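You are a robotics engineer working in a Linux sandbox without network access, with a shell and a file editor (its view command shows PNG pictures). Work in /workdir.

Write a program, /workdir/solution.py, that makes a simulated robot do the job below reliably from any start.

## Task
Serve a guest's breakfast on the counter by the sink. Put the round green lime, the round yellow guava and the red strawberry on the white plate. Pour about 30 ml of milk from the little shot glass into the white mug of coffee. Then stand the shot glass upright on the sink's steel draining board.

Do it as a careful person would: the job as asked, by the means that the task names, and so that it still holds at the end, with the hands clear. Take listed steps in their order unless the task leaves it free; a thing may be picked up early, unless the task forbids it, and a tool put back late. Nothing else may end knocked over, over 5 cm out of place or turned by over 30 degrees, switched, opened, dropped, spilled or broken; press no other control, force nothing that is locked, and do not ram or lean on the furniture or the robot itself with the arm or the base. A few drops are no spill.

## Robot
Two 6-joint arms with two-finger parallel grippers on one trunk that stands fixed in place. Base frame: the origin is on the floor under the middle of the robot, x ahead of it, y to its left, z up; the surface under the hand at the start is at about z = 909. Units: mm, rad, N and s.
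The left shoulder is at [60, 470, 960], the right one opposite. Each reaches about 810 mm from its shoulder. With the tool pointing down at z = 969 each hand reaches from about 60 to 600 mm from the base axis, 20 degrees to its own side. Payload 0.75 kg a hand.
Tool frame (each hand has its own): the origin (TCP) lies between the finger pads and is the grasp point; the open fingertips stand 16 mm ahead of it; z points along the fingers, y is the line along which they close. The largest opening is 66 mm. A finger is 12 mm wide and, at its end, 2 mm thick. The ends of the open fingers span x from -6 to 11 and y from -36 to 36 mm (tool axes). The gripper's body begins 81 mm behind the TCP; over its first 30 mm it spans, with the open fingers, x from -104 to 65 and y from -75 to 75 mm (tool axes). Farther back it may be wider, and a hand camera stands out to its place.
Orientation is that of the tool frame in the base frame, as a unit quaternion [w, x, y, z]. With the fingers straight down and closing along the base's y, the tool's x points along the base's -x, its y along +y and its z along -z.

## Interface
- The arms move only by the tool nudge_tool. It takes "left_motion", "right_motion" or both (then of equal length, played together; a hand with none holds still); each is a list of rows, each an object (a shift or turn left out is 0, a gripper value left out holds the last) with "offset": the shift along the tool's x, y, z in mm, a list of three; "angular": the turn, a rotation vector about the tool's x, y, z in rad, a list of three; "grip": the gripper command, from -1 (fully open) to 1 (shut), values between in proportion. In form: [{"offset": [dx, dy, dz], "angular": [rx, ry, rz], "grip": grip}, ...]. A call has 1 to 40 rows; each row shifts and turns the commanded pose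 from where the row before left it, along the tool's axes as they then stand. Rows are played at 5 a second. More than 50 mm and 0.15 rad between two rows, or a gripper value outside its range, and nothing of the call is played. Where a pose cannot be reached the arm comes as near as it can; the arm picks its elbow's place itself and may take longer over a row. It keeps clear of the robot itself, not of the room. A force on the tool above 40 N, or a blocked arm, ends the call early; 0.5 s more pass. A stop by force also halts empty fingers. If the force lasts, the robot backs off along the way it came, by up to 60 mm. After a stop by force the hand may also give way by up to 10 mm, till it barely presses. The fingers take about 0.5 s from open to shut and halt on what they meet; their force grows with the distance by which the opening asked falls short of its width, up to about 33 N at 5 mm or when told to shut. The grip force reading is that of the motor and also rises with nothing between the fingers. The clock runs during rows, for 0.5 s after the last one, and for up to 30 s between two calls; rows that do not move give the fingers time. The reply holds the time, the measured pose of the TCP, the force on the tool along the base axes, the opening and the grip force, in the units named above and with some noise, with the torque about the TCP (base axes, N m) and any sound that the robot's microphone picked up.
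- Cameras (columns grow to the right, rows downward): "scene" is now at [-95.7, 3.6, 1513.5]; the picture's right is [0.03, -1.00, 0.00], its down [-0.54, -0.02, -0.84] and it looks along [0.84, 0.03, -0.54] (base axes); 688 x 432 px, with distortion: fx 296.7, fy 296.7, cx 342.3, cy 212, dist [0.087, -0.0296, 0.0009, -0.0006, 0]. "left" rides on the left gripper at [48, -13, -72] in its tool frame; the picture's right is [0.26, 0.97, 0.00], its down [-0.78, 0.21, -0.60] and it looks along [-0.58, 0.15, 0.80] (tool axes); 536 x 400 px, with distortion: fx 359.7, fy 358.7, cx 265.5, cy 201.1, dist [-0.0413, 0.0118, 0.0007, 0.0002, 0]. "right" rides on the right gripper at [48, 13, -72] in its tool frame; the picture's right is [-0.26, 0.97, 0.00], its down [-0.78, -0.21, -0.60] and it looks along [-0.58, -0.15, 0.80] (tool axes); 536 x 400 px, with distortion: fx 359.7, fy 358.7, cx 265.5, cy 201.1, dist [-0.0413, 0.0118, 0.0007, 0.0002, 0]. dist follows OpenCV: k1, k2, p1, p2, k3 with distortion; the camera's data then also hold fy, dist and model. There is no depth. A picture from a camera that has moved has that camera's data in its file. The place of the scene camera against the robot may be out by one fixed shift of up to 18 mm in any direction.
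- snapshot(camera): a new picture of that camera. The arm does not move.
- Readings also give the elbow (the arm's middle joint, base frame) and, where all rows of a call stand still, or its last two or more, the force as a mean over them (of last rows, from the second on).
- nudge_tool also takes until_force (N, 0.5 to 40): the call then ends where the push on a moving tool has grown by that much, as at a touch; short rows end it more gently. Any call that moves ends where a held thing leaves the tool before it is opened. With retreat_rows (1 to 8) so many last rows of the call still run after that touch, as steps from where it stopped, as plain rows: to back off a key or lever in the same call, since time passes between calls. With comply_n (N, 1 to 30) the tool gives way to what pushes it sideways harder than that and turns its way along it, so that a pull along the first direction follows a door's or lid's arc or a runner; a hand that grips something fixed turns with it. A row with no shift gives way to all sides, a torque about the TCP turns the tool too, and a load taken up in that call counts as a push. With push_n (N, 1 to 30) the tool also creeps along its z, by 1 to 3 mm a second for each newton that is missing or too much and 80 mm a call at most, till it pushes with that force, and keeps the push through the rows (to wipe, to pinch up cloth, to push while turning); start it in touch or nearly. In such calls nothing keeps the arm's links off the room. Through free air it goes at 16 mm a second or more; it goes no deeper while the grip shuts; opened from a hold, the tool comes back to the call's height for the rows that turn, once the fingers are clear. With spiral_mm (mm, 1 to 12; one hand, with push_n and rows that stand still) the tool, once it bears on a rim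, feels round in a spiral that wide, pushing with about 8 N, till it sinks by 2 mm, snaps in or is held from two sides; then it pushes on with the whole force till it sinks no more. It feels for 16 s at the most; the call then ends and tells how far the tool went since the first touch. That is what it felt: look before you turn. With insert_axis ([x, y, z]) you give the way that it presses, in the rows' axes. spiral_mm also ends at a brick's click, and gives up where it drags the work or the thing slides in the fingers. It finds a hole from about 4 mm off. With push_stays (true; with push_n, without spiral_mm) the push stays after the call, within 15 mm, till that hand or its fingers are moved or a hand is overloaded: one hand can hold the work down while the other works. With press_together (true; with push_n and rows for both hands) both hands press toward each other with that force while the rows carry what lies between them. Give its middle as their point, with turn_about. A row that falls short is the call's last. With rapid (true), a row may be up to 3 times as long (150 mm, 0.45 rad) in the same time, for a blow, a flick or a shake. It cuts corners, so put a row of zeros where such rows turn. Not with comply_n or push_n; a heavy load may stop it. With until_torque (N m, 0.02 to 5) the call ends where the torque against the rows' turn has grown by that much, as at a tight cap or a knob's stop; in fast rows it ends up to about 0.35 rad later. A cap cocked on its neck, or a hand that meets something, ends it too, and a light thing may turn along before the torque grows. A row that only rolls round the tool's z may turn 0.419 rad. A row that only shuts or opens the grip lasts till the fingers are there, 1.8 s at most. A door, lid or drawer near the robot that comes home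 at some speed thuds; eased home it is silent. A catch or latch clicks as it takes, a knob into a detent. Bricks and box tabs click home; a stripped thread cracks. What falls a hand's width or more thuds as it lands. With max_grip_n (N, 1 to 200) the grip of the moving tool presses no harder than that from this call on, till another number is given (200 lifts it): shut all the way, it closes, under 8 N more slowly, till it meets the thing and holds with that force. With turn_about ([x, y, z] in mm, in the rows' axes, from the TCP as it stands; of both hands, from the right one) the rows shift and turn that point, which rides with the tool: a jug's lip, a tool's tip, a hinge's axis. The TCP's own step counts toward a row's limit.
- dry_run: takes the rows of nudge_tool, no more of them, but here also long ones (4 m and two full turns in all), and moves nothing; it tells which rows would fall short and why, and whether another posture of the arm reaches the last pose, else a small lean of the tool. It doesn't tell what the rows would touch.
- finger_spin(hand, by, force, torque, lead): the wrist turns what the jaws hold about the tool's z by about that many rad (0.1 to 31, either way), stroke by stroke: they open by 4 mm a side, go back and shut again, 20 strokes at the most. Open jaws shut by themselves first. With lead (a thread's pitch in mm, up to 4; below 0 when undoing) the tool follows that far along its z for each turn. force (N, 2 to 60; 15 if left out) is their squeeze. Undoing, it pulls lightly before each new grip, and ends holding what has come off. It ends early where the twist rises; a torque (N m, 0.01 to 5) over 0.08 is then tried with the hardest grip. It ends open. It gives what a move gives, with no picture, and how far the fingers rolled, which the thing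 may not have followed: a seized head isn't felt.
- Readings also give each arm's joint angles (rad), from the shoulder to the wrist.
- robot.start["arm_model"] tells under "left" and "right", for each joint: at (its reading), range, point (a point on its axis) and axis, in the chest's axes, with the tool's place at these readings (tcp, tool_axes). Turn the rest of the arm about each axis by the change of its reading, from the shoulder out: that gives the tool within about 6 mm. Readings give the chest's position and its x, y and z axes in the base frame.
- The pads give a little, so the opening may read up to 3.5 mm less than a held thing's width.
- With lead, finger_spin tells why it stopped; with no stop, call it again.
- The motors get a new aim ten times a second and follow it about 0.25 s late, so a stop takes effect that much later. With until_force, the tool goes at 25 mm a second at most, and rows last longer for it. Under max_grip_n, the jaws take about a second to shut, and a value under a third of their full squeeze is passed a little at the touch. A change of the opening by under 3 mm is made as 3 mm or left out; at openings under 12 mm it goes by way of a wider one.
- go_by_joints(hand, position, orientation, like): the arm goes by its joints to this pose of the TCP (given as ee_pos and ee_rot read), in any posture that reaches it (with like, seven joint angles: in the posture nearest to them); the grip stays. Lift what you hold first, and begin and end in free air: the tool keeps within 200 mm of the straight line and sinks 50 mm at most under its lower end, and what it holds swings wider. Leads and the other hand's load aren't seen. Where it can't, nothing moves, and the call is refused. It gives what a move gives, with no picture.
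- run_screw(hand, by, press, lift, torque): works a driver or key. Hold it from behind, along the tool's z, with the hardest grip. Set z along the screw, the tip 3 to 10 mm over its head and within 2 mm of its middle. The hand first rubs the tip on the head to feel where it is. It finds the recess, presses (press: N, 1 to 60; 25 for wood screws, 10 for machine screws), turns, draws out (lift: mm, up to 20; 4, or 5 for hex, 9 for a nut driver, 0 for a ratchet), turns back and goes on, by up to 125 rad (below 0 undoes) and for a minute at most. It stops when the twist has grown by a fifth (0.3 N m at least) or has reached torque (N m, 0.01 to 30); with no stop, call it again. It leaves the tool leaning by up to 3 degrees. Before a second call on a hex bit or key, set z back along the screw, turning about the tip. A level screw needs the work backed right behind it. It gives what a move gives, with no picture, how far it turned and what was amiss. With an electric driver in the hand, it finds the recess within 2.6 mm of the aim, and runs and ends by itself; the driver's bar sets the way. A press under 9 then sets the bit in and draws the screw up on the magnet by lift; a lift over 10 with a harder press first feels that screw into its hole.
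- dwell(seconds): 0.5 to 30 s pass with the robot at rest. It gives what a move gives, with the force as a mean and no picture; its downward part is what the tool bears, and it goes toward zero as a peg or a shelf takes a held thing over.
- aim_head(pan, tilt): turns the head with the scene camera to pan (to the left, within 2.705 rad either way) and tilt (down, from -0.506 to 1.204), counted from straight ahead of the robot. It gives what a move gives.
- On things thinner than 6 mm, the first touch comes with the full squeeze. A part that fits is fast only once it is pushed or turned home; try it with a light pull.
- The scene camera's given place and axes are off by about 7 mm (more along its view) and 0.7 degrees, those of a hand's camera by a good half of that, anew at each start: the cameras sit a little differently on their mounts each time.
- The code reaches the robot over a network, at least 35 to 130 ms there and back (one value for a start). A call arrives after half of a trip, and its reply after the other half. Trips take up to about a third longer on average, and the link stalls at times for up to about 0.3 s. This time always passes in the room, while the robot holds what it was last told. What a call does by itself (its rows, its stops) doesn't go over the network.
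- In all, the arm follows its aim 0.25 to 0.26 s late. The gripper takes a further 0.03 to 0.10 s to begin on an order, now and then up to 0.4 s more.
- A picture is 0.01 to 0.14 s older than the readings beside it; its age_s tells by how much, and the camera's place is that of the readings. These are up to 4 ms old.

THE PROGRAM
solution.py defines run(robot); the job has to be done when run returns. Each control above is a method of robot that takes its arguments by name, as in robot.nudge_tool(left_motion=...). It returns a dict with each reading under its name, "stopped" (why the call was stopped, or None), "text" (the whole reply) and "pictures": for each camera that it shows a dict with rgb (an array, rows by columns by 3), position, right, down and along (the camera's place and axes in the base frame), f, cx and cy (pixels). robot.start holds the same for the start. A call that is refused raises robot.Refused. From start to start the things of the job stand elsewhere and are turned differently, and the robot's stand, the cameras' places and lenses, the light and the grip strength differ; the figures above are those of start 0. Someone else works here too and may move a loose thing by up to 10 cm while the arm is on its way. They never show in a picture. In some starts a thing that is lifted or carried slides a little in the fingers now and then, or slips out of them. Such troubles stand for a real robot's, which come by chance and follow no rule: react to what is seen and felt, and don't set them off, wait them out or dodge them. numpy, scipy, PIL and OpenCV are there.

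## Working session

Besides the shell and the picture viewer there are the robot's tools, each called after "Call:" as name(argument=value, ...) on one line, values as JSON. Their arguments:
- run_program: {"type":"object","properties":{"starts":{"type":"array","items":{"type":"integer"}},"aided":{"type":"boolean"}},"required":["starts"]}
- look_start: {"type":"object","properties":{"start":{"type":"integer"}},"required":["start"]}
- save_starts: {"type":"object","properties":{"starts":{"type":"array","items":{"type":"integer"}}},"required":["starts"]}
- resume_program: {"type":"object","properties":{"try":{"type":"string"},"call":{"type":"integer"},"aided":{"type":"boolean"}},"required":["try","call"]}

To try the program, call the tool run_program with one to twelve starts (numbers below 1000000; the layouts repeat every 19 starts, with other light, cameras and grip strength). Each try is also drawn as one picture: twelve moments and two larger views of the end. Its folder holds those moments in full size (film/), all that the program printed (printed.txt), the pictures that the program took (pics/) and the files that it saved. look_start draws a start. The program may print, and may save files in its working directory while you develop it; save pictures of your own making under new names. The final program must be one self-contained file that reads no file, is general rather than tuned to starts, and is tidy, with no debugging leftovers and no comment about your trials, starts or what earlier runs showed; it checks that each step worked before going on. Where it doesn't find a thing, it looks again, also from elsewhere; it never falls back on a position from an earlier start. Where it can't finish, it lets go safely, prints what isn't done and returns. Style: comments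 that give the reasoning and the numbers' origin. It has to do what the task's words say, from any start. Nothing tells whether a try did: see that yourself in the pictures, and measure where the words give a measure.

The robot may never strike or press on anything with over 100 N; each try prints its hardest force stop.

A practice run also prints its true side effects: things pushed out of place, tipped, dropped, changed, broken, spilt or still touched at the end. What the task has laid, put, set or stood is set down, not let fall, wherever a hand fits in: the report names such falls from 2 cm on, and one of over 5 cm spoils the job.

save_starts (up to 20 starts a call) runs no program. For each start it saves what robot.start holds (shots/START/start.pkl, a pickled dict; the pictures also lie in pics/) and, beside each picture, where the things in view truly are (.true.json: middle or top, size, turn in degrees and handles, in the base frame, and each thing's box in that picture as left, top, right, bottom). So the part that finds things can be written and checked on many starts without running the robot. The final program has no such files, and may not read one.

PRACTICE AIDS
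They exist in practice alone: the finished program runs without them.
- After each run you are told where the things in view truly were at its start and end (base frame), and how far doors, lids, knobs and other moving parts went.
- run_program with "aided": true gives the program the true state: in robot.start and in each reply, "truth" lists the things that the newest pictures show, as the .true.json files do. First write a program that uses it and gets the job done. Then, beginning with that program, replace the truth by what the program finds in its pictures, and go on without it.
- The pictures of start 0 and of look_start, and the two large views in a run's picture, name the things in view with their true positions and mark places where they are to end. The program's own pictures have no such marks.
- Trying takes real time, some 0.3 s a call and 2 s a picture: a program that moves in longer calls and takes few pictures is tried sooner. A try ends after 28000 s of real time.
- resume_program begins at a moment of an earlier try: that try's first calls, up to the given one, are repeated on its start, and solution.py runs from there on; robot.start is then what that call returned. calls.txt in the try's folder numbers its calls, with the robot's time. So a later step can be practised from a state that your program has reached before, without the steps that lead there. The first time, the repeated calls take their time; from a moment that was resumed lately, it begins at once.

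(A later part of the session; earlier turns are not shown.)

```bash
cd /workdir && cat dev/p4*.py
```

```text
# ---------------------------------------------------------------------------------------------
# The arms. A pose is (tcp, hand): the TCP's place and the tool's axes as columns.

SHOULDERS = {"left": np.array([60.0, 470.0, 960.0]), "right": np.array([60.0, -470.0, 960.0])}
UPPER_ARM, FOREARM, WRIST_TO_TCP = 305.9, 300.0, 200.0        # from robot.start["arm_model"]
WIDEST = 66.0
PAD = np.array([3.0, 0.0, 0.0])       # the pads' middle in the tool frame, as FINGERTIP shows


def angles_of(side, pose):
    """Waist, shoulder, elbow, forearm roll, wrist bend and wrist roll; zero is straight up."""
    tcp, hand = pose
    wrist = tcp - WRIST_TO_TCP * hand[:, 2] - SHOULDERS[side]
    elbow = math.acos(np.clip((wrist @ wrist - UPPER_ARM ** 2 - FOREARM ** 2)
                              / (2 * UPPER_ARM * FOREARM), -1, 1))
    shoulder = (math.atan2(math.hypot(*wrist[:2]), wrist[2])
                - math.atan2(FOREARM * math.sin(elbow), UPPER_ARM + FOREARM * math.cos(elbow)))
    waist = heading_of(wrist)
    rest = (turn(waist * UP) @ turn((0, shoulder + elbow, 0))).T @ hand
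    return np.array([waist, shoulder, elbow, math.atan2(rest[1, 2], rest[0, 2]),
                     math.acos(np.clip(rest[2, 2], -1, 1)), math.atan2(rest[2, 1], -rest[2, 0])])


def pose_of(side, angles):
    upper = turn(angles[0] * UP) @ turn((0, angles[1], 0))
    fore = upper @ turn((0, angles[2], 0))
    hand = fore @ Rotation.from_euler("ZYZ", angles[3:]).as_matrix()
    return SHOULDERS[side] + UPPER_ARM * upper[:, 2] + FOREARM * fore[:, 2] + WRIST_TO_TCP * hand[:, 2], hand


def strain(side, poses):
    """How far (rad) the worst pose lies outside of where the arm works well; 0 is inside.

    The limits keep 0.15 rad or more from the joints' ends, a stretched elbow and a straight wrist.
    """
    angles = np.array([angles_of(side, pose) for pose in poses])
    low, high = (-2.0, -1.4, 0.35, -1.9, 0.2, -2.85), (2.0, 1.25, 2.7, 1.9, 2.05, 2.85)
    return float(np.maximum(np.maximum(low - angles, angles - high), 0).max())


def shifted(pose, by):
    return pose[0] + by, pose[1]


def between(poses, step, swing):
    """Poses along the straight lines through `poses`, at most `step` mm and `swing` rad apart."""
    result = []
    for (a, hand_a), (b, hand_b) in zip(poses, poses[1:]):
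        rotation = turn_of(hand_a.T @ hand_b)
        n = max(1, math.ceil(max(np.linalg.norm(b - a) / step, np.linalg.norm(rotation) / swing)))
        result += [(a + (b - a) * i / n, hand_a @ turn(rotation * i / n)) for i in range(1, n + 1)]
    return result


def hand_balls(opening):
    """Balls (x, y, z, radius) that fill the hand in its tool frame, measured in pictures of it."""
    finger = [(3, 1, 10, 7), (3, 3, -4, 9)] + [
        (s * x, y, z, r) for s in (1, -1)
        for x, y, z, r in ((8, 7, -20, 10), (17, 11, -38, 13), (24, 14, -58, 15), (18, 14, -75, 16))]
    balls = [(x, s * (opening / 2 + y), z, r) for x, y, z, r in finger for s in (1, -1)]
    balls += [(x, y, -100, 21) for x in (14, -14) for y in (-55, -20, 20, 55)]      # the rail
    balls += [(56, 13, -80, 15), (56, -13, -80, 15), (-82, 0, -105, 30), (-50, 0, -112, 22)]   # camera, bracket
    return np.array(balls + [(0, 0, -140, 36), (0, 0, -175, 36)], float)


class Arm:
    """One arm, moved in absolute poses although the robot takes only steps."""

    def __init__(self, robot, side):
        self.robot, self.side = robot, side
        self.shoulder = SHOULDERS[side]
        # Up beside the counter, where the hand hides nothing from the scene camera.
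        self.home = self.shoulder + (240, 0, 200), tool_axes(0.0, math.pi / 2)
        self.camera_shift, self.camera_fit = np.zeros(3), 0.0
        self.load = np.zeros((0, 4))          # balls that fill the held thing, in the tool frame
        self.read(robot.start)
        self.restart(self.pose)
        self.lost = True

    def read(self, reply):
        w, x, y, z = reply[f"{self.side}_ee_rot"]
        self.pose = np.array(reply[f"{self.side}_ee_pos"], float), Rotation.from_quat((x, y, z, w)).as_matrix()
        self.opening = reply[f"{self.side}_opening"]
        self.joints = list(reply[f"{self.side}_joint angles"])

    def restart(self, pose):
        self.goal = self.asked = pose         # where it is meant to be, and what the robot was told
        self.drag = np.zeros(6)               # each joint's last sense of turning, -1 to 1

    def heading_to(self, point):
        return heading_of(point - self.shoulder)

    def balls(self):
        return np.vstack([hand_balls(self.opening), self.load])

    def call(self, control, **arguments):
        try:
            reply = getattr(self.robot, control)(**arguments)
        except self.robot.Refused as refusal:
            self.restart(self.pose)
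            self.lost = True
            raise Trouble(f"the {self.side} arm refused a move: {refusal}") from refusal
        self.read(reply)
        if reply["stopped"]:
            self.restart(self.pose)           # after a stop the robot's own aim is only about here
            self.lost = True
            raise Trouble(f"the {self.side} arm stopped: {reply['stopped']}")

    def regain(self):
        """In free air: makes the robot's aim known again, by the one absolute move, to where it is."""
        if self.lost:
            x, y, z, w = Rotation.from_matrix(self.goal[1]).as_quat()
            self.call("go_by_joints", hand=self.side, position=self.goal[0].tolist(),
                      orientation=[w, x, y, z], like=self.joints)
            self.restart(self.goal)
            self.lost = False

    def lead(self, pose):
        """How far each joint is told beyond its goal, to make up for most of its friction.

        Measured lags: the shoulder next to none on the way down, and on the way up 0.004 degrees
        for each mm of reach; the elbow half a degree either way; the wrist 0.8 as it lifts the hand.
        """
        rising, falling = np.zeros(6), np.zeros(6)
        rising[[0, 1, 2]] = 0.1, 0.1, 0.4
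        falling[[0, 1, 2, 4]] = -0.1, -0.0038 * apart(pose[0], self.shoulder), -0.4, -0.7
        return np.radians(falling + (rising - falling) * (self.drag + 1) / 2)

    def play(self, poses, **options):
        rows = []
        for tcp, hand in between([self.asked, *poses], 49.0, 0.149):      # the robot's limits for a row
            rows.append({"offset": ((tcp - self.asked[0]) @ self.asked[1]).tolist(),
                         "angular": turn_of(self.asked[1].T @ hand).tolist()})
            self.asked = tcp, hand
        for first in range(0, len(rows), 40):
            self.call("nudge_tool", **{f"{self.side}_motion": rows[first:first + 40]}, **options)

    def move(self, *poses, step=30.0, swing=0.12):
        """Through the poses in straight lines, with `step` mm and `swing` rad a row at the most."""
        told = []
        before = angles_of(self.side, self.goal)
        for pose in between([self.goal, *poses], step, swing):
            angles = angles_of(self.side, pose)
            # A joint takes up its friction over the first half degree after it turns round.
            self.drag = np.clip(self.drag + (angles - before) / math.radians(0.25), -1, 1)
            told.append(pose_of(self.side, angles + self.lead(pose)))
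            before = angles
        self.goal = poses[-1]
        self.play(told)

    def settle(self, within=2.0):
        """Adds each joint's remaining error to its command till the TCP reads near the goal."""
        for _ in range(5):
            if np.linalg.norm(self.pose[0] - self.goal[0]) < within:
                break
            error = angles_of(self.side, self.goal) - angles_of(self.side, self.pose)
            self.play([pose_of(self.side, angles_of(self.side, self.asked) + error)])

    def grip(self, opening, force=200):
        self.call("nudge_tool", max_grip_n=force,
                  **{f"{self.side}_motion": [{"grip": float(np.clip(1 - 2 * opening / WIDEST, -1, 1))}]})

    def wait(self, seconds):
        self.call("dwell", seconds=seconds)

    def look(self):
        """A picture of the hand's camera. With open fingers it also refines the camera's place."""
        picture = self.robot.snapshot(camera=self.side)["pictures"][self.side]
        if self.opening > WIDEST - 3:
            shift, fit = CloseUp(picture, *self.pose, np.zeros(3)).camera_shift(self.opening)
            if fit > self.camera_fit:
                self.camera_shift, self.camera_fit = shift, fit
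        return CloseUp(picture, *self.pose, self.camera_shift)


# ---------------------------------------------------------------------------------------------
# What stands on the counter, and the ways round it

class Room:
    def __init__(self):
        self.at = {}                  # name: foot, on the counter
        self.handle = []              # headings where the mug's handle may be
        self.bottles = []
        self.clutter = None           # distances on the cells of Scene.clutter
        self.clutter_shift = np.zeros(3)

    def on_plate(self, foot, margin=0.0):
        return "plate" in self.at and apart(foot, self.at["plate"]) < PLATE_RADIUS - margin

    def floor(self, foot):
        """Height above the counter of what a fruit would lie on here. The plate's rim is a cone."""
        if not self.on_plate(foot):
            return 0.0
        return float(np.interp(apart(foot, self.at["plate"]), (PLATE_FLAT, PLATE_RADIUS),
                               (PLATE_FLOOR, PLATE_HEIGHT)))

    def posts(self, without=()):
        """Everything as upright cylinders: (foot, radius, height)."""
        posts = [(foot, *size) for foot in self.bottles
                 for size in ((BOTTLE_RADIUS, 195.0), (18.0, BOTTLE_HEIGHT))]
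        for name, foot in self.at.items():
            if name in without:
                continue
            if name in FRUITS:
                posts.append((foot, FRUITS[name][0] / 2, FRUITS[name][2] + self.floor(foot)))
            elif name == "plate":
                posts.append((foot, PLATE_RADIUS, PLATE_HEIGHT))
            elif name == "glass":
                posts.append((foot, GLASS_RIM, GLASS_HEIGHT))
            elif name == "mug":
                posts.append((foot, MUG_RADIUS, MUG_HEIGHT))
                posts += [(foot + (HANDLE_REACH - 12) * level(h), 10.0, HANDLE_TOP) for h in self.handle]
        return posts

    def gaps(self, balls, poses, without=(), clutter=True):
        """For each pose, the least room between the balls (tool frame) and anything else."""
        points = np.array([tcp + balls[:, :3] @ hand.T for tcp, hand in poses])
        posts = np.array([(*foot[:2], radius, height) for foot, radius, height in self.posts(without)])
        beside = np.linalg.norm(points[..., None, :2] - posts[:, :2], axis=-1) - posts[:, 2]
        above = points[..., 2:] - COUNTER - posts[:, 3]
        if clutter:
            cells = ((points - self.clutter_shift)[..., :2] - (WORK_X[0], WORK_Y[0])) / 4.0
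            away = np.nan_to_num(sample(self.clutter, cells[..., ::-1]), nan=100.0)
            beside = np.dstack([beside, away])
            above = np.dstack([above, points[..., 2] - COUNTER - CLUTTER_HEIGHT])
        distance = (np.hypot(np.maximum(beside, 0), np.maximum(above, 0))
                    + np.minimum(np.maximum(beside, above), 0))
        return (distance.min(axis=2) - balls[:, 3]).min(axis=1)

    def travel(self, arm, goal, room=20.0, without=(), step=30.0):
        """Moves the hand to the goal by the lowest way that leaves `room` round it and its load."""
        start, balls = arm.goal, arm.balls()
        clutter = arm.side == "right"         # the left hand works over the steel, which is flat
        middle = (start[0] + goal[0]) / 2, start[1] @ turn(turn_of(start[1].T @ goal[1]) / 2)
        inward = -level(arm.heading_to(middle[0]))
        ways = [[goal]]
        for rise in (0.0, 15.0, 30.0, 50.0, 80.0, 120.0, 170.0):
            top = max(start[0][2], goal[0][2]) + rise
            first, halfway, last = [shifted(pose, (top - pose[0][2]) * UP) for pose in (start, middle, goal)]
            ways += [[first, shifted(halfway, aside), last, goal]
                     for aside in (0.0, 50 * inward, -50 * inward, 100 * inward)]
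        # The ends themselves may be tighter than that.
        room = min(room, self.gaps(balls, [start, goal], without, clutter).min() - 2)
        best, most = None, -math.inf
        for way in ways:
            poses = between([start, *way], 15.0, 0.15)
            gap = self.gaps(balls, poses, without, clutter).min() - 200 * strain(arm.side, poses[::3])
            if gap > most:
                best, most = way, gap
            if gap >= room:
                break
        if most < min(room, 0.0):
            raise Trouble(f"the {arm.side} hand has no free way")
        arm.move(*best, step=step)
```

```bash
cd /workdir && cat dev/p5*.py
```

```text
# ---------------------------------------------------------------------------------------------
# Looking over the counter

class Lookout:
    """Keeps the room up to date from the scene camera, and learns how far that camera is off."""

    def __init__(self, robot, room, arms):
        self.robot, self.room, self.arms = robot, room, arms
        self.scale_shift = None       # along the camera's view, from the plate's seeming size
        self.errors = []              # the level shifts that the hand cameras' measurements ask for
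        self.level_shift = np.zeros(3)

    def scene(self, hidden=()):
        picture = self.robot.snapshot(camera="scene")["pictures"]["scene"]
        if self.scale_shift is None:
            scene = Scene(picture)
            plate = scene.things().get("plate")
            if plate is None:
                return scene
            too_high = (scene.eye[2] - COUNTER - PLATE_HEIGHT) * (1 - PLATE_SEEMS / scene.plate_rim(plate)[1])
            self.scale_shift = np.clip(too_high, -35, 35) * np.array([0.8, 0.0, -1.0])
        return Scene(picture, self.scale_shift + self.level_shift, hidden)

    def past(self, arm):
        """A scene picture in which the arm's hand and load are marked as hiding what is behind."""
        balls = arm.balls()
        return self.scene(np.c_[arm.pose[0] + balls[:, :3] @ arm.pose[1].T, balls[:, 3]])

    def park(self, arm):
        if np.linalg.norm(arm.goal[0] - arm.home[0]) > 5:
            if self.room.clutter is None:     # at the start both hands are high above everything
                arm.move(arm.home)
            else:
                self.room.travel(arm, arm.home, room=30.0, step=45.0)
        arm.regain()

    def views(self):
        """The counter as seen with the head turned three ways."""
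        for pan, tilt in ((0.0, 0.75), (0.3, 0.55), (-0.3, 0.95)):
            self.robot.aim_head(pan=pan, tilt=tilt)
            yield self.scene()

    def survey(self, *wanted):
        """Finds everything anew with the hands parked, looking on till all that is wanted is found."""
        for arm in self.arms:
            self.park(arm)
        room, found = self.room, {}
        for i, scene in enumerate(self.views()):
            things = scene.things()
            if "mug" in things and "mug" not in found:
                room.handle = scene.handle(things["mug"])
            found = {**things, **found}
            if i == 0:
                room.bottles = scene.bottles()
                known = [(foot, FRUITS[name][0] / 2 + 2, FRUITS[name][2]) for name, foot in found.items()
                         if name in FRUITS]
                known += [(found["plate"], PLATE_RADIUS + 3, PLATE_HEIGHT)] if "plate" in found else []
                room.clutter, room.clutter_shift = scene.clutter(known), np.zeros(3)
            room.at = found
            if all(name in found for name in wanted):
                return
        raise Trouble("cannot see the " + " and the ".join(name for name in wanted if name not in found))

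    def measured(self, name, foot):
        """Takes a hand camera's place for a thing, and moves all else by the error that it shows."""
        error = on_counter(foot) - self.room.at[name]
        if np.linalg.norm(error) < 35:        # a larger one is no camera's: the thing was moved
            self.errors.append(self.level_shift + error)
            change = np.median(self.errors, axis=0) - self.level_shift
            self.level_shift = self.level_shift + change
            self.room.at = {other: spot + change for other, spot in self.room.at.items()}
            self.room.bottles = [spot + change for spot in self.room.bottles]
            self.room.clutter_shift = self.room.clutter_shift + change
        self.room.at[name] = on_counter(foot)


def back_off(arm):
    """Opens the hand and draws it out along its fingers, clear of whatever it was at."""
    arm.grip(WIDEST)
    arm.load = arm.load[:0]
    arm.move(shifted(arm.goal, 20 * UP - 50 * arm.goal[1][:, 2]), step=15.0)
    arm.regain()


# ---------------------------------------------------------------------------------------------
# The fruit

class FruitServer:
    GRIP = {"lime": 6, "guava": 6, "strawberry": 4}      # N; soft food keeps a dent from 7 on
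    # Where each goes on the plate, in degrees: the first farthest from the incoming hand, and the
    # small one in front, where the others do not hide it.
    PLACE = {"lime": 95, "guava": -25, "strawberry": -145}
    SPREAD = 33.0                     # from the plate's middle: 57 mm between two fruits' middles
    CARRY = PLATE_HEIGHT + 15         # the fruit's underside on the way: it has not far to fall
    FAR, NEAR = np.array([60.0, 12.0, -100.0]), np.array([25.0, 0.0, -50.0])   # looks, in tool axes

    def __init__(self, arm, room, lookout):
        self.arm, self.room, self.lookout = arm, room, lookout

    def missing(self):
        return [name for name in FRUITS
                if name not in self.room.at or not self.room.on_plate(self.room.at[name], 25.0)]

    def serve(self):
        tries = dict.fromkeys(FRUITS, 0)
        while True:
            self.lookout.survey("plate", *FRUITS)
            left = [name for name in self.missing() if tries[name] < 5]
            if not left:
                return
            tries[left[0]] += 1
            try:
                self.pick(left[0])
                self.place(left[0])
            except Trouble as trouble:
                print(f"Trying the {left[0]} again: {trouble}.")
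                back_off(self.arm)
                self.arm.wait(2.0)            # what has slipped comes to rest

    def hands(self, spot):
        """Ways to point the hand at a spot, each with its cost: plumb and straight out is best."""
        for pitch in np.radians((90, 75, 62)):
            for swing in np.radians(range(-90, 91, 15)):
                yield (tool_axes(self.arm.heading_to(spot) + swing, pitch),
                       2 * abs(swing) + 8 * (math.pi / 2 - pitch))

    def grasp(self, name, foot, hand):
        """The fruit's middle goes 3 mm ahead of the TCP, or so far that the tips clear the counter by 5."""
        half = FRUITS[name][2] / 2
        middle = on_counter(foot, self.room.floor(foot) + half)
        return middle - hand @ (PAD + (0, 0, max(3.0, 21 - half))), hand

    def choose_grasp(self, name, long_way=None):
        foot, (length, width, _) = self.room.at[name], FRUITS[name]
        without = [name, "plate"] if self.room.on_plate(foot) else [name]

        def cost(hand, awkward):
            pose = self.grasp(name, foot, hand)
            poses = [pose, shifted(pose, -25 * hand[:, 2]), shifted(pose, hand @ self.NEAR)]
            gap = self.room.gaps(hand_balls(WIDEST), poses, without).min()
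            skew = 0 if long_way is None else (hand[:, 1] @ level(long_way)) ** 2
            return (awkward + max(15 - gap, 0) + 60 * (length / width - 1) * skew
                    + 300 * strain(self.arm.side, poses + [shifted(pose, 45 * UP)]))
        return min(self.hands(foot), key=lambda way: cost(*way))[0]

    def sight(self, name, within):
        """Measures the fruit with the hand's camera. Returns its foot and its long way."""
        foot = self.room.at[name]
        seen = self.arm.look().fruit(name, foot, self.room.floor(foot))
        if seen is None or apart(seen[0], foot) > within:
            raise Trouble("it is not where it was")
        return seen[:2]

    def pick(self, name):
        arm, room = self.arm, self.room
        from_scene = room.at[name]
        hand = self.choose_grasp(name)
        room.travel(arm, shifted(self.grasp(name, room.at[name], hand), hand @ self.FAR), step=45.0)
        room.at[name], long_way = self.sight(name, 45.0)
        hand = self.choose_grasp(name, long_way)
        room.travel(arm, shifted(self.grasp(name, room.at[name], hand), hand @ self.NEAR), room=8.0)
        room.at[name], _ = self.sight(name, 25.0)
        pose = self.grasp(name, room.at[name], hand)
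        arm.move(shifted(pose, -32 * hand[:, 2]), pose, step=12.0)
        for _ in range(3):
            arm.settle()
            room.at[name], _ = self.sight(name, 15.0)
            pose = self.grasp(name, room.at[name], hand)
            if apart(pose[0], arm.pose[0]) < 3.5:
                break
            arm.move(pose, step=5.0)
        foot, room.at[name] = room.at[name], from_scene
        self.lookout.measured(name, foot)
        arm.grip(0.0, self.GRIP[name])
        self.check_hold(name)
        middle = (on_counter(foot, room.floor(foot) + FRUITS[name][2] / 2) - arm.pose[0]) @ arm.pose[1]
        arm.load = np.array([[middle[0], 0.0, middle[2], FRUITS[name][2] / 2]])
        del room.at[name]

    def check_hold(self, name):
        length, width, _ = FRUITS[name]
        if not width - 11 < self.arm.opening < length + 4:       # the pads give by up to 3.5 mm
            raise Trouble(f"the fingers are {self.arm.opening:.0f} mm apart")

    def held_over(self, spot, hand, height):
        """The pose that holds the fruit with its underside this high above the spot."""
        return on_counter(spot, height + self.arm.load[0, 3]) - hand @ self.arm.load[0, :3], hand

    def choose_place(self, name):
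        arm, plate = self.arm, self.room.at["plate"]
        balls = np.vstack([hand_balls(arm.opening + 12), arm.load + (0, 0, 0, 3)])
        ways = []
        for swing in (0, 30, -30, 60, -60, 90, -90, 120, -120, 180):
            spot = plate + self.SPREAD * level(math.radians(self.PLACE[name] + swing))
            for hand, awkward in self.hands(spot):
                poses = [self.held_over(spot, hand, h) for h in (PLATE_FLOOR, self.CARRY)]
                gap = self.room.gaps(balls, poses, ["plate"]).min()
                rolling = 3 * np.linalg.norm(turn_of(arm.goal[1].T @ hand))
                ways.append((awkward + rolling + abs(swing) / 10 + 2 * max(8 - gap, 0)
                             + 300 * strain(arm.side, poses), spot, hand))
        return min(ways, key=lambda way: way[0])[1:]

    def place(self, name):
        arm, room = self.arm, self.room
        arm.look()
        arm.move(shifted(arm.goal, self.CARRY * UP), step=12.0)
        for _ in range(4):
            self.check_hold(name)
            spot, hand = self.choose_place(name)
            room.travel(arm, self.held_over(spot, hand, self.CARRY), room=10.0)
            scene = self.lookout.past(arm)
            plate = scene.plate(room.at["plate"][0] - 150)
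            if plate is None:
                raise Trouble("the plate is not in sight")
            if apart(plate, room.at["plate"]) < 20:
                break
            room.at["plate"] = scene.plate_rim(plate)[0]
        arm.look()
        self.check_hold(name)
        arm.move(self.held_over(spot, hand, PLATE_FLOOR + 1.5), step=10.0)
        arm.settle(3.0)
        arm.grip(arm.opening + 12)
        arm.load = arm.load[:0]
        room.at[name] = spot
        arm.move(shifted(arm.goal, -55 * hand[:, 2]), step=15.0)
        arm.grip(WIDEST)


# ---------------------------------------------------------------------------------------------
# The milk

GLASS_WALL = 2.0
WANTED_ML = 30.0


def milk_up_to(height):
    """Millilitres in the upright glass: a cone's frustum."""
    a, b = glass_radius(GLASS_FLOOR) - GLASS_WALL, glass_radius(height) - GLASS_WALL
    return math.pi * (height - GLASS_FLOOR) * (a * a + a * b + b * b) / 3000


def milk_kept_at(tilt):
    """Millilitres that the tilted glass holds below its lip, summed over slices across its axis."""
    z = np.linspace(GLASS_FLOOR, GLASS_HEIGHT, 200)
    r = glass_radius(z) - GLASS_WALL
    dry = np.clip((r[-1] - (GLASS_HEIGHT - z) / math.tan(tilt)) / r, -1, 1)
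    return float(np.mean(r * r * (np.arccos(dry) - dry * np.sqrt(1 - dry * dry)))) * (z[-1] - z[0]) / 1000


def tilt_that_keeps(ml):
    tilts = np.radians(np.arange(88.0, 1.0, -1.0))
    return float(np.interp(ml, [milk_kept_at(t) for t in tilts], tilts))


class MilkServer:
    PITCH = math.radians(45)          # of the fingers; the hand's camera then looks level at the glass
    GRIP_HEIGHT, GRIP = 43.0, 20      # mm above the foot; N
    HOVER = MUG_HEIGHT + 25           # the foot's height over the mug between pours

    def __init__(self, arm, room, lookout):
        self.arm, self.room, self.lookout = arm, room, lookout
        self.foot = self.axis = None  # of the held glass, in the tool frame
        self.full = self.left = None  # ml in the glass at first and now

    def grasp(self, foot, heading):
        hand = tool_axes(heading, self.PITCH)
        return on_counter(foot, self.GRIP_HEIGHT) - hand @ PAD, hand

    @staticmethod
    def drawn_back(pose, by):
        """The hand comes and goes on a slope of 20 degrees, which keeps the whole glass in view."""
        return shifted(pose, by * (0.34 * UP - 0.94 * level(heading_of(pose[1][:, 2]))))

    def choose_heading(self, foot):
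        def cost(swing):
            pose = self.grasp(foot, self.arm.heading_to(foot) + swing)
            poses = [self.drawn_back(pose, by) for by in (0, 25, 50, 75, 100)]
            gap = self.room.gaps(hand_balls(WIDEST), poses, ["glass"], False).min()
            return 8 * abs(swing) + max(25 - gap, 0) + 300 * strain(self.arm.side, poses + [shifted(pose, 110 * UP)])
        return self.arm.heading_to(foot) + min(np.radians(range(-80, 81, 10)), key=cost)

    def sight(self, foot, spread):
        view = self.arm.look()
        seen, axis, fit = view.glass(on_counter(foot), UP, spread, 30.0 if self.full else 50.0)
        if fit < 0.42:
            raise Trouble("the glass is not where it was")
        return view, seen, axis

    def pick(self):
        arm, room = self.arm, self.room
        foot = room.at["glass"]
        heading = self.choose_heading(foot)
        room.travel(arm, self.drawn_back(self.grasp(foot, heading), 100), step=45.0)
        _, foot, _ = self.sight(foot, 14.0)
        arm.move(self.drawn_back(self.grasp(foot, heading), 45), step=15.0)
        _, foot, _ = self.sight(foot, 6.0)
        for _ in range(3):
            arm.move(self.grasp(foot, heading), step=10.0)
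            arm.settle()
            view, foot, axis = self.sight(foot, 4.0)
            if apart(self.grasp(foot, heading)[0], arm.pose[0]) < 3.0:
                break
        self.lookout.measured("glass", foot)
        self.left = milk_up_to(view.milk_level(foot, axis))
        self.full = self.full or self.left
        arm.grip(0.0, self.GRIP)
        self.foot, self.axis = (foot - arm.pose[0]) @ arm.pose[1], axis @ arm.pose[1]
        self.check_hold()
        # While it stands on the counter its true pose is known, and with it what the camera is off by.
        self.plumb_error = (UP - arm.pose[1] @ self.axis) @ arm.pose[1]
        self.height_error = COUNTER - (arm.pose[0] + arm.pose[1] @ self.foot)[2]
        del room.at["glass"]
        arm.move(shifted(arm.goal, 25 * UP), step=8.0)

    def check_hold(self):
        """Measures how the glass sits in the fingers. Returns the milk's level."""
        arm = self.arm
        if not 28 < arm.opening < 42:
            raise Trouble(f"the fingers are {arm.opening:.0f} mm apart")
        view, (tcp, hand) = arm.look(), arm.pose
        foot, axis, fit = view.glass(tcp + hand @ self.foot, hand @ self.axis, 2.5, 22.0)
        if fit > 0.42:
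            self.foot, self.axis = (foot - tcp) @ hand, axis @ hand
        arm.load = np.array([(*(self.foot + h * self.axis), GLASS_RIM) for h in (17, 40, 63)])
        return view.milk_level(foot, axis)

    def upright(self, spot, height, heading):
        """The pose that holds the glass plumb with its foot this high above the spot."""
        hand = tool_axes(heading, self.PITCH)
        hand = turn(np.cross(hand @ unit(self.axis + self.plumb_error), UP)) @ hand
        return on_counter(spot, height - self.height_error) - hand @ self.foot, hand

    def tilted(self, style, tilt, gap=18.0):
        """The pose that holds the glass at this tilt with its lip over the mug."""
        heading, sense, nod = style
        mug, axis = self.room.at["mug"], unit(self.axis + self.plumb_error)
        nod = min(np.clip(nod, -tilt, tilt), math.radians(88) - tilt)
        hand = turn(nod * np.cross(UP, level(heading))) @ self.upright(mug, 0.0, heading)[1]

        def beyond(roll):
            return math.cos(tilt) - (hand @ turn((0, 0, sense * roll)) @ axis)[2]
        if beyond(0.0) < 0:
            hand = hand @ turn((0, 0, sense * (brentq(beyond, 0.0, 2.8) if beyond(2.8) > 0 else 2.8)))
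        up = hand @ axis
        way = level(heading_of(up) if tilt > 0.01 else heading)
        past = float(np.interp(math.degrees(tilt), (45, 70), (14.0, 5.0)))
        cos, sin = math.cos(tilt), max(math.sin(tilt), 0.01)
        height = min(GLASS_HEIGHT * cos + gap, ((MUG_RADIUS + past) * cos + gap) / sin)
        lip = on_counter(mug, MUG_HEIGHT + height - self.height_error) + past * way
        top = lip - GLASS_RIM * (cos * way - sin * UP)
        return top - GLASS_HEIGHT * up - hand @ self.foot, hand

    def choose_pour(self):
        arm, mug = self.arm, self.room.at["mug"]

        def cost(style):
            heading, sense, nod = style
            poses = [self.tilted(style, tilt) for tilt in np.radians((0, 15, 30, 50, 65, 80))]
            gap = self.room.gaps(arm.balls(), poses, ["mug"], False).min()
            return (15 * abs(heading - arm.heading_to(mug)) + 3 * (sense < 0) - 20 * nod
                    + max(35 - gap, 0) + 300 * strain(arm.side, poses))
        return min(((arm.heading_to(mug) + swing, sense, nod) for swing in np.radians(range(-30, 31, 10))
                    for sense in (1, -1) for nod in np.radians((5, -5, -15))), key=cost)

    def hover(self):
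        """Brings the glass upright over the mug, and checks that the mug is still there."""
        arm, room = self.arm, self.room
        for _ in range(4):
            style = self.choose_pour()
            room.travel(arm, self.upright(room.at["mug"], self.HOVER, style[0]), room=15.0, step=15.0)
            arm.settle(4.0)
            mug = self.lookout.past(arm).mug()
            if mug is None:
                raise Trouble("the mug is not in sight")
            if apart(mug, room.at["mug"]) < 12:
                return style
            room.at["mug"] = mug
        raise Trouble("the mug keeps moving")

    def tip(self, style, tilt):
        arm = self.arm
        tilts = np.linspace(0.0, tilt, 30)
        poses = [self.tilted(style, t) for t in tilts]
        arm.move(*evenly(poses, 0.135), swing=0.149)
        arm.wait(0.8)
        back = [self.tilted(style, t, gap=22.0) for t in tilts[::-1]]
        arm.move(*evenly(back, 0.135)[1:], self.upright(self.room.at["mug"], self.HOVER, style[0]), swing=0.149)
        arm.wait(1.0)

    def pour(self):
        off = 0.0
        for n in range(5):
            if self.full - self.left > WANTED_ML - 2.5:
                return
            style = self.hover()
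            self.check_hold()
            tilt = tilt_that_keeps(self.full - WANTED_ML + (7.0 if n == 0 else 0.0)) + off
            self.tip(style, tilt)
            self.left = milk_up_to(self.check_hold())
            off = tilt - tilt_that_keeps(self.left)

    def stand(self, spot):
        arm, room = self.arm, self.room
        heading = self.choose_heading(spot)
        room.travel(arm, self.upright(spot, 25.0, heading), step=20.0)
        self.check_hold()
        arm.move(self.upright(spot, 7.0, heading), step=6.0)
        arm.settle()
        for _ in range(6):
            before = arm.pose[0][2]
            arm.move(shifted(arm.goal, -3 * UP))
            if before - arm.pose[0][2] < 1.0:
                break
        arm.grip(arm.opening + 8)
        arm.grip(WIDEST)
        arm.load = arm.load[:0]
        room.at["glass"] = spot
        arm.move(self.drawn_back(arm.goal, 80), step=12.0)
        self.sight(spot, 6.0)


def evenly(poses, swing):
    """As few of the poses as keep each turn between them within `swing`, equally spaced."""
    turns = np.cumsum([0.0] + [np.linalg.norm(turn_of(a[1].T @ b[1])) for a, b in zip(poses, poses[1:])])
    result = []
    for angle in np.linspace(0, turns[-1], math.ceil(turns[-1] / swing) + 1):
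        i = min(int(np.searchsorted(turns, angle, side="right")) - 1, len(poses) - 2)
        share = (angle - turns[i]) / max(turns[i + 1] - turns[i], 1e-9)
        (a, hand_a), (b, hand_b) = poses[i], poses[i + 1]
        result.append((a + share * (b - a), hand_a @ turn(share * turn_of(hand_a.T @ hand_b))))
    return result


def run(robot):
    room = Room()
    left, right = Arm(robot, "left"), Arm(robot, "right")
    lookout = Lookout(robot, room, (left, right))
    FruitServer(right, room, lookout).serve()
    milk = MilkServer(left, room, lookout)
    lookout.survey("mug", "glass", "board")
    milk.pick()
    milk.pour()
    milk.stand(room.at["board"])
    lookout.survey("glass")
```

```bash
cd /workdir && cat dev/wrap.py dev/x_cal.py dev/rv.py dev/vlevel.py dev/vglass.py dev/tplan.py dev/tscene.py dev/mont.py; ls runs; ls runs/007_start2 runs/007_start2/pics | head -80
```

```text
# ===== development wrapper =====
import pickle, traceback, time as _time
LOG = []
TRUTH = {}
NOTES = []
def _truth(o):
    names = {'side plate': 'plate', 'coffee mug': 'mug', 'shot glass': 'glass', 'draining board': 'board'}
    for t in o.get('truth') or []:
        if t['name'] == 'side plate' and 'top' not in t: continue
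        if 'centre' not in t and 'top' not in t: continue
        n = names.get(t['name'], t['name']); p = np.array(t.get('centre', t.get('top')), float)
        if n == 'mug': p -= 19 * level(math.radians(t['yaw']))
        TRUTH[n] = p
def note(*a):
    s = ' '.join(str(np.round(x, 1).tolist()) if isinstance(x, (np.ndarray, float)) else str(x) for x in a)
    NOTES.append(f'{len(LOG):3d} {s}')
class Proxy:
    def __init__(s, r): s._r = r; s.start = r.start; s.Refused = r.Refused; _truth(r.start); s.arms = []
    def __getattr__(s, name):
        def f(**kw):
            o = getattr(s._r, name)(**kw); _truth(o)
            keep = {k: v for k, v in o.items() if k not in ('text',)}
            LOG.append(dict(name=name, kw=kw, out=keep, text=o['text'] if o['stopped'] or 'sound' in o['text'] or 'heard' in o['text'] else '', truth=dict(TRUTH),
                            arms={a.side: dict(asked=a.asked, goal=a.goal, pose=a.pose, shift=a.camera_shift, opening=a.opening, drag=a.drag) for a in ARMS}))
            if LOG[-1]['text']: note('TEXT', o['stopped'], o['text'][-200:])
            return o
        return f
ARMS = []
def _spy(cls, name, after):
    old = getattr(cls, name)
    def new(self, *a, **k):
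        r = old(self, *a, **k); after(self, r, *a, **k); return r
    setattr(cls, name, new)
def _err(n, p): return (p - TRUTH[n])[:2] if n in TRUTH else '?'
_spy(Arm, '__init__', lambda s, r, *a: ARMS.append(s))
_spy(Lookout, 'survey', lambda s, r, *a: note('survey', *[x for n, p in s.room.at.items() for x in (n[:5], _err(n, p).round() if n in TRUTH else p[:2].round())]))
FITS = []
def _fit(kind):
    def f(s, r, *a, **k):
        FITS.append(dict(kind=kind, call=len(LOG) - 1, args=a, result=r, tcp=s.tcp, hand=s.hand, eye=s.eye))
        if kind == 'fruit': note('see', a[0], *(('err', _err(a[0], r[0]), 'way', math.degrees(r[1]), 'size', float(r[2])) if r else ('NONE',)))
        if kind == 'glass': note('glass err', _err('glass', r[0] + 40 * r[1]), float(r[0][2] + 40 - TRUTH['glass'][2]) if 'glass' in TRUTH else '', 'tool', (r[0] - s.tcp) @ s.hand, 'axis', np.degrees(r[1][:2]), 'fit %.2f' % r[2])
        if kind == 'milk_level': note('level', r, 'ml', float(milk_up_to(r)))
    return f
for _k in ('fruit', 'glass', 'milk_level'): _spy(CloseUp, _k, _fit(_k))
_spy(Arm, 'grip', lambda s, r, *a: note('grip', s.side, a, s.opening, 'tcp', s.pose[0], 'off', s.pose[0] - s.goal[0], 'cam', s.camera_shift, '%.2f' % s.camera_fit))
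_spy(MilkServer, 'tip', lambda s, r, st, t: note('tip', math.degrees(st[0]), st[1], math.degrees(st[2]), 'tilt', math.degrees(t), 'mug err', _err('mug', s.room.at['mug'])))
_spy(Scene, 'mug', lambda s, r: note('scene mug', 'None' if r is None else _err('mug', r)) if np.isnan(s.white).any() else 0)
_spy(Scene, 'plate', lambda s, r, *a: note('scene plate', 'None' if r is None else _err('plate', r)) if np.isnan(s.white).any() else 0)
_run = run
def run(robot):
    try: _run(Proxy(robot))
    except Exception: note(traceback.format_exc()); print(traceback.format_exc()[-600:])
    finally:
        pickle.dump((LOG, FITS), open('log.pkl', 'wb')); open('notes.txt', 'w').write('\n'.join(NOTES) + '\n')

def _run(robot):
    room = Room()
    left, right = Arm(robot, "left"), Arm(robot, "right")
    lookout = Lookout(robot, room, (left, right))
    milk = MilkServer(left, room, lookout)
    lookout.survey("mug", "glass", "board")
    key = tuple(int(v) for v in TRUTH['glass'][:2])
    tilts = {(320, 84): [88, 88], (285, 178): [60], (389, 77): [72]}.get(key, [78])
    milk.pick()
    real = room.at["mug"]; spot = room.at["board"] + (-70, 10, 0)
    room.travel(left, milk.upright(spot, 100, left.heading_to(spot)), step=15.0)
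    room.at["mug"] = spot - 30 * UP
    style = (left.heading_to(spot), -1, math.radians(5))
    milk.check_hold()
    for t in tilts:
        milk.tip(style, math.radians(t)); milk.check_hold()
    left.wait(3.0); milk.check_hold()
"""helpers to revisit logged runs"""
import sys
_argv=sys.argv; exec(open('dev/tscene.py').read().split("if __name__")[0]); exec(''.join(open(f'dev/p{i}.py').read() for i in (3,4,5)))
import pickle
def load(run):
    r,_,s=str(run).partition('.'); d=sorted(glob.glob(f'runs/{int(r):03d}_start{s or chr(42)}'))[0]; return pickle.load(open(d+'/log.pkl','rb'))
def closeup(L,i):
    e=L[i]; side=e['kw']['camera']; a=L[min(i+1,len(L)-1)]['arms'][side]
    return CloseUp(e['out']['pictures'][side],*e['arms'][side]['pose'],a['shift'])
def bgr(V,k=1): return cv2.resize(V.rgb.astype(np.uint8)[...,::-1],None,fx=k,fy=k,interpolation=cv2.INTER_CUBIC)
def dots(im,V,pts,k=1,col=(0,0,255),r=1):
    for u in V.project(pts): cv2.circle(im,tuple(((u+.5)*k-.5).round().astype(int)),r,col,-1)
def sheet(ims,cols,out='pics/a.png'):
    h=max(i.shape[0] for i in ims); w=max(i.shape[1] for i in ims)
    ims=[cv2.copyMakeBorder(i,0,h-i.shape[0],0,w-i.shape[1],0) for i in ims]; ims+=[ims[0]*0]*(-len(ims)%cols)
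    cv2.imwrite(out,np.vstack([np.hstack(ims[i:i+cols]) for i in range(0,len(ims),cols)]))
def label(im,t):
    im=np.ascontiguousarray(im); cv2.putText(im,t,(3,14),0,0.5,(0,0,0),3); cv2.putText(im,t,(3,14),0,0.5,(0,255,255),1); return im
exec(open('dev/rv.py').read())
ims=[]
for run in sys.argv[1:]:
    L,F=load(run)
    for f in F:
        if f['kind']!='milk_level': continue
        V=closeup(L,f['call']); foot,axis=f['args'][:2]; k=1.3; im=bgr(V,k)
        h,sc,_=V.level_scores(foot,axis); lev=V.milk_level(foot,axis)
        for z in (GLASS_FLOOR,GLASS_HEIGHT,lev): dots(im,V,V.facing(foot[None],arc(glass_radius(z)-0.6,z,-80,80,7),axis)[0],k)
        P=V.project(np.array([V.facing(foot[None],arc(glass_radius(z)-0.6,z,0,0,1),axis)[0,0] for z in h]))*k
        cv2.polylines(im,[np.c_[int(140*k)+80*sc,P[:,1]].astype(np.int32)],False,(255,255,0),1)
        ims.append(label(im[::-1,::-1][:,int(150*k):int(400*k)],f"{run}/{f['call']} {lev:.1f}"))
sheet(ims,6)
exec(open('dev/rv.py').read())
ims=[]
for run in sys.argv[1:]:
    L,F=load(run)
    for f in F:
        if f['kind']!='glass': continue
        V=closeup(L,f['call']); k=1; im=bgr(V,k); foot,axis,fit=V.glass(*f['args']); T=L[f['call']]['truth']
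        h,sc,_=V.level_scores(foot,axis); lev=V.milk_level(foot,axis)
        for z in (GLASS_FLOOR,GLASS_HEIGHT,lev): dots(im,V,V.facing(foot[None],arc(glass_radius(z)-0.6,z,-80,80,7),axis)[0],k)
        print(run,f['call'],'err',(foot+40*axis-T['glass']).round(1) if 'glass' in T else '','tool',((foot-V.tcp)@V.hand).round(1),(axis@V.hand).round(2),'fit %.2f'%fit,'lev',lev,'%.2f'%sc.max())
        ims.append(label(im[::-1,::-1][:,int(150*k):int(400*k)],f"{run}/{f['call']} {lev:.1f} {fit:.2f}"))
sheet(ims,8)
exec(open('dev/tscene.py').read().split("if __name__")[0]); exec(''.join(open(f'dev/p{i}.py').read() for i in (3,4,5)))
class Fake:
    class Refused(Exception): pass
    def __init__(s,d): s.start=d
for s in (map(int,sys.argv[1:]) if len(sys.argv)>1 else range(19)):
    d=pickle.load(open(f'shots/{s}/start.pkl','rb')); R=Fake(d); room=Room(); L,Rt=Arm(R,'left'),Arm(R,'right'); T=truths(s); t0=time.time()
    S=Scene(d['pictures']['scene']); F=S.things(); sh=np.mean([on_counter(T[k])-F[k] for k in F],0); S=Scene(d['pictures']['scene'],sh)
    room.at={k:on_counter(T[k]) for k in F}; room.bottles=[on_counter(T['board'])+o for o in((95,-88,0),(102,-163,0))]; room.handle=[math.radians(T['mug_yaw'])]
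    F=S.things(); room.clutter=S.clutter([(F['plate'],PLATE_RADIUS+3,PLATE_HEIGHT)]+[(F[n],FRUITS[n][0]/2+2,FRUITS[n][2]) for n in FRUITS])
    fs=FruitServer(Rt,room,None); out=[]
    for n in FRUITS:
        h=fs.choose_grasp(n,math.radians(T[n+'_yaw'])); p=fs.grasp(n,room.at[n],h)
        out.append('%s sw%d p%d skew%d gap%d st%.2f'%(n[:2],math.degrees(heading_of(np.cross(h[:,1],UP))-Rt.heading_to(p[0])),math.degrees(math.asin(min(1,-h[2,2]))),math.degrees(math.asin(abs(h[:,1]@level(math.radians(T[n+'_yaw']))))),room.gaps(hand_balls(66),[p],[n])[0],strain('right',[p,shifted(p,h@fs.FAR)])))
    m=MilkServer(L,room,None); g=room.at['glass']; hd=m.choose_heading(g); p=m.grasp(g,hd); ps=[m.drawn_back(p,b) for b in(0,25,50,75,100)]
    out.append('| glass sw%d gap%d st%.2f'%(math.degrees(hd-L.heading_to(g)),room.gaps(hand_balls(66),ps,['glass'],False).min(),strain('left',ps)))
    m.foot,m.axis=(g-p[0])@p[1],UP@p[1]; m.plumb_error=0; m.height_error=0; L.opening=34; L.load=np.array([(*(m.foot+h*m.axis),20) for h in(17,40,63)]); del room.at['glass']
    st=m.choose_pour(); hd,se,nod=st; print(np.degrees(nod),[round(angles_of('left',m.tilted(st,t))[2],2) for t in np.radians((0,15,30,50,65,80))],round(angles_of('left',m.upright(room.at['mug'],m.HOVER,hd))[2],2)); ps=[m.tilted(st,t) for t in np.radians(range(0,81,10))]
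    out.append('pour sw%d %d gap%d handmug%d st%.2f'%(math.degrees(hd-L.heading_to(room.at['mug'])),se,room.gaps(L.balls(),ps,['mug'],False).min(),room.gaps(hand_balls(34),ps,[],False).min(),strain('left',ps)))
    b=room.at['board']; hd=m.choose_heading(b); p=m.grasp(b,hd); out.append('board sw%d gap%d st%.2f'%(math.degrees(hd-L.heading_to(b)),room.gaps(hand_balls(66),[p],[],False).min(),strain('left',[p])))
    print(s,*out)
print([(t,round(milk_kept_at(math.radians(t)),1)) for t in range(10,90,5)],milk_up_to(70),milk_up_to(37.75))
import json,pickle,sys,time,glob
exec(open('dev/p1.py').read()+open('dev/p2.py').read())
NAMES={'side plate':'plate','coffee mug':'mug','shot glass':'glass','draining board':'board'}
def tdict(things,T=None):
    T={} if T is None else T
    for t in things:
        if t['name']=='side plate' and 'top' not in t: continue
        n=NAMES.get(t['name'],t['name']); 
        if 'centre' not in t and 'top' not in t: continue
        T[n]=np.array(t.get('centre',t.get('top')))
        if 'yaw' in t: T[n+'_yaw']=t['yaw']
        if n=='mug': T[n]-=19*level(math.radians(t['yaw']))
    return T
def truths(s):
    T={}
    for c in ['scene','right','left']: tdict(json.load(open(f'shots/{s}/pics/000_{c}.true.json'))['things'],T)
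    return T
if __name__=='__main__':
  for s in (map(int,sys.argv[1:]) if len(sys.argv)>1 else range(19)):
    d=pickle.load(open(f'shots/{s}/start.pkl','rb'));t0=time.time();S=Scene(d['pictures']['scene']);T=truths(s)
    pl=S.things()['plate']; r=S.plate_rim(pl)[1]; sh=(pl+PLATE_HEIGHT*UP-S.eye)*(1-PLATE_SEEMS/r); sh=sh[2]*np.array([-0.8,0,1])
    S=Scene(d['pictures']['scene'],sh); F=S.things(); B=S.bottles()
    E={k:(v-T[k])[:2] for k,v in F.items()}; m=np.mean(list(E.values()),0)
    bt=[T['board']+o for o in((95,-88,0),(102,-163,0))]
    print(s,m.round(),*[f'{k[:5]}{(v-m).round().astype(int).tolist()}' for k,v in E.items()],'bot',[min((((b-t)[:2]-m).round().astype(int).tolist() for t in bt),key=np.linalg.norm) for b in B])
import sys,glob
from PIL import Image,ImageDraw
def mont(files,out,cols=3,scale=1.0,flip=True):
    ims=[]
    for f in files:
        im=Image.open(f).convert('RGB')
        if flip and ('left' in f.split('/')[-1] or 'right' in f.split('/')[-1]): im=im.rotate(180)
        if scale!=1: im=im.resize((int(im.width*scale),int(im.height*scale)),Image.LANCZOS)
        ImageDraw.Draw(im).text((3,3),f.split('/')[-1],fill=(255,0,255)); ims.append(im)
    w=max(i.width for i in ims);h=max(i.height for i in ims)
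    W=Image.new('RGB',(w*min(cols,len(ims)),h*((len(ims)+cols-1)//cols)))
    for i,im in enumerate(ims): W.paste(im,((i%cols)*w,(i//cols)*h))
    W.save(out)
if __name__=='__main__':
    mont(sys.argv[4:],sys.argv[1],int(sys.argv[2]),float(sys.argv[3]))
002_start0
003_start0
004_start0
005_start0
006_start1
007_start2
007_start3
007_start4
007_start9
runs/007_start2:
calls.txt
film
film.png
log.pkl
notes.txt
pics
printed.txt
solution.py

runs/007_start2/pics:
000_left.json
000_left.png
000_right.json
000_right.png
000_scene.json
000_scene.png
006_scene.json
006_scene.png
008_left.json
008_left.png
011_left.json
011_left.png
014_left.json
014_left.png
016_left.json
016_left.png
020_left.json
020_left.png
027_left.json
027_left.png
034_left.json
034_left.png
037_left.json
037_left.png
```

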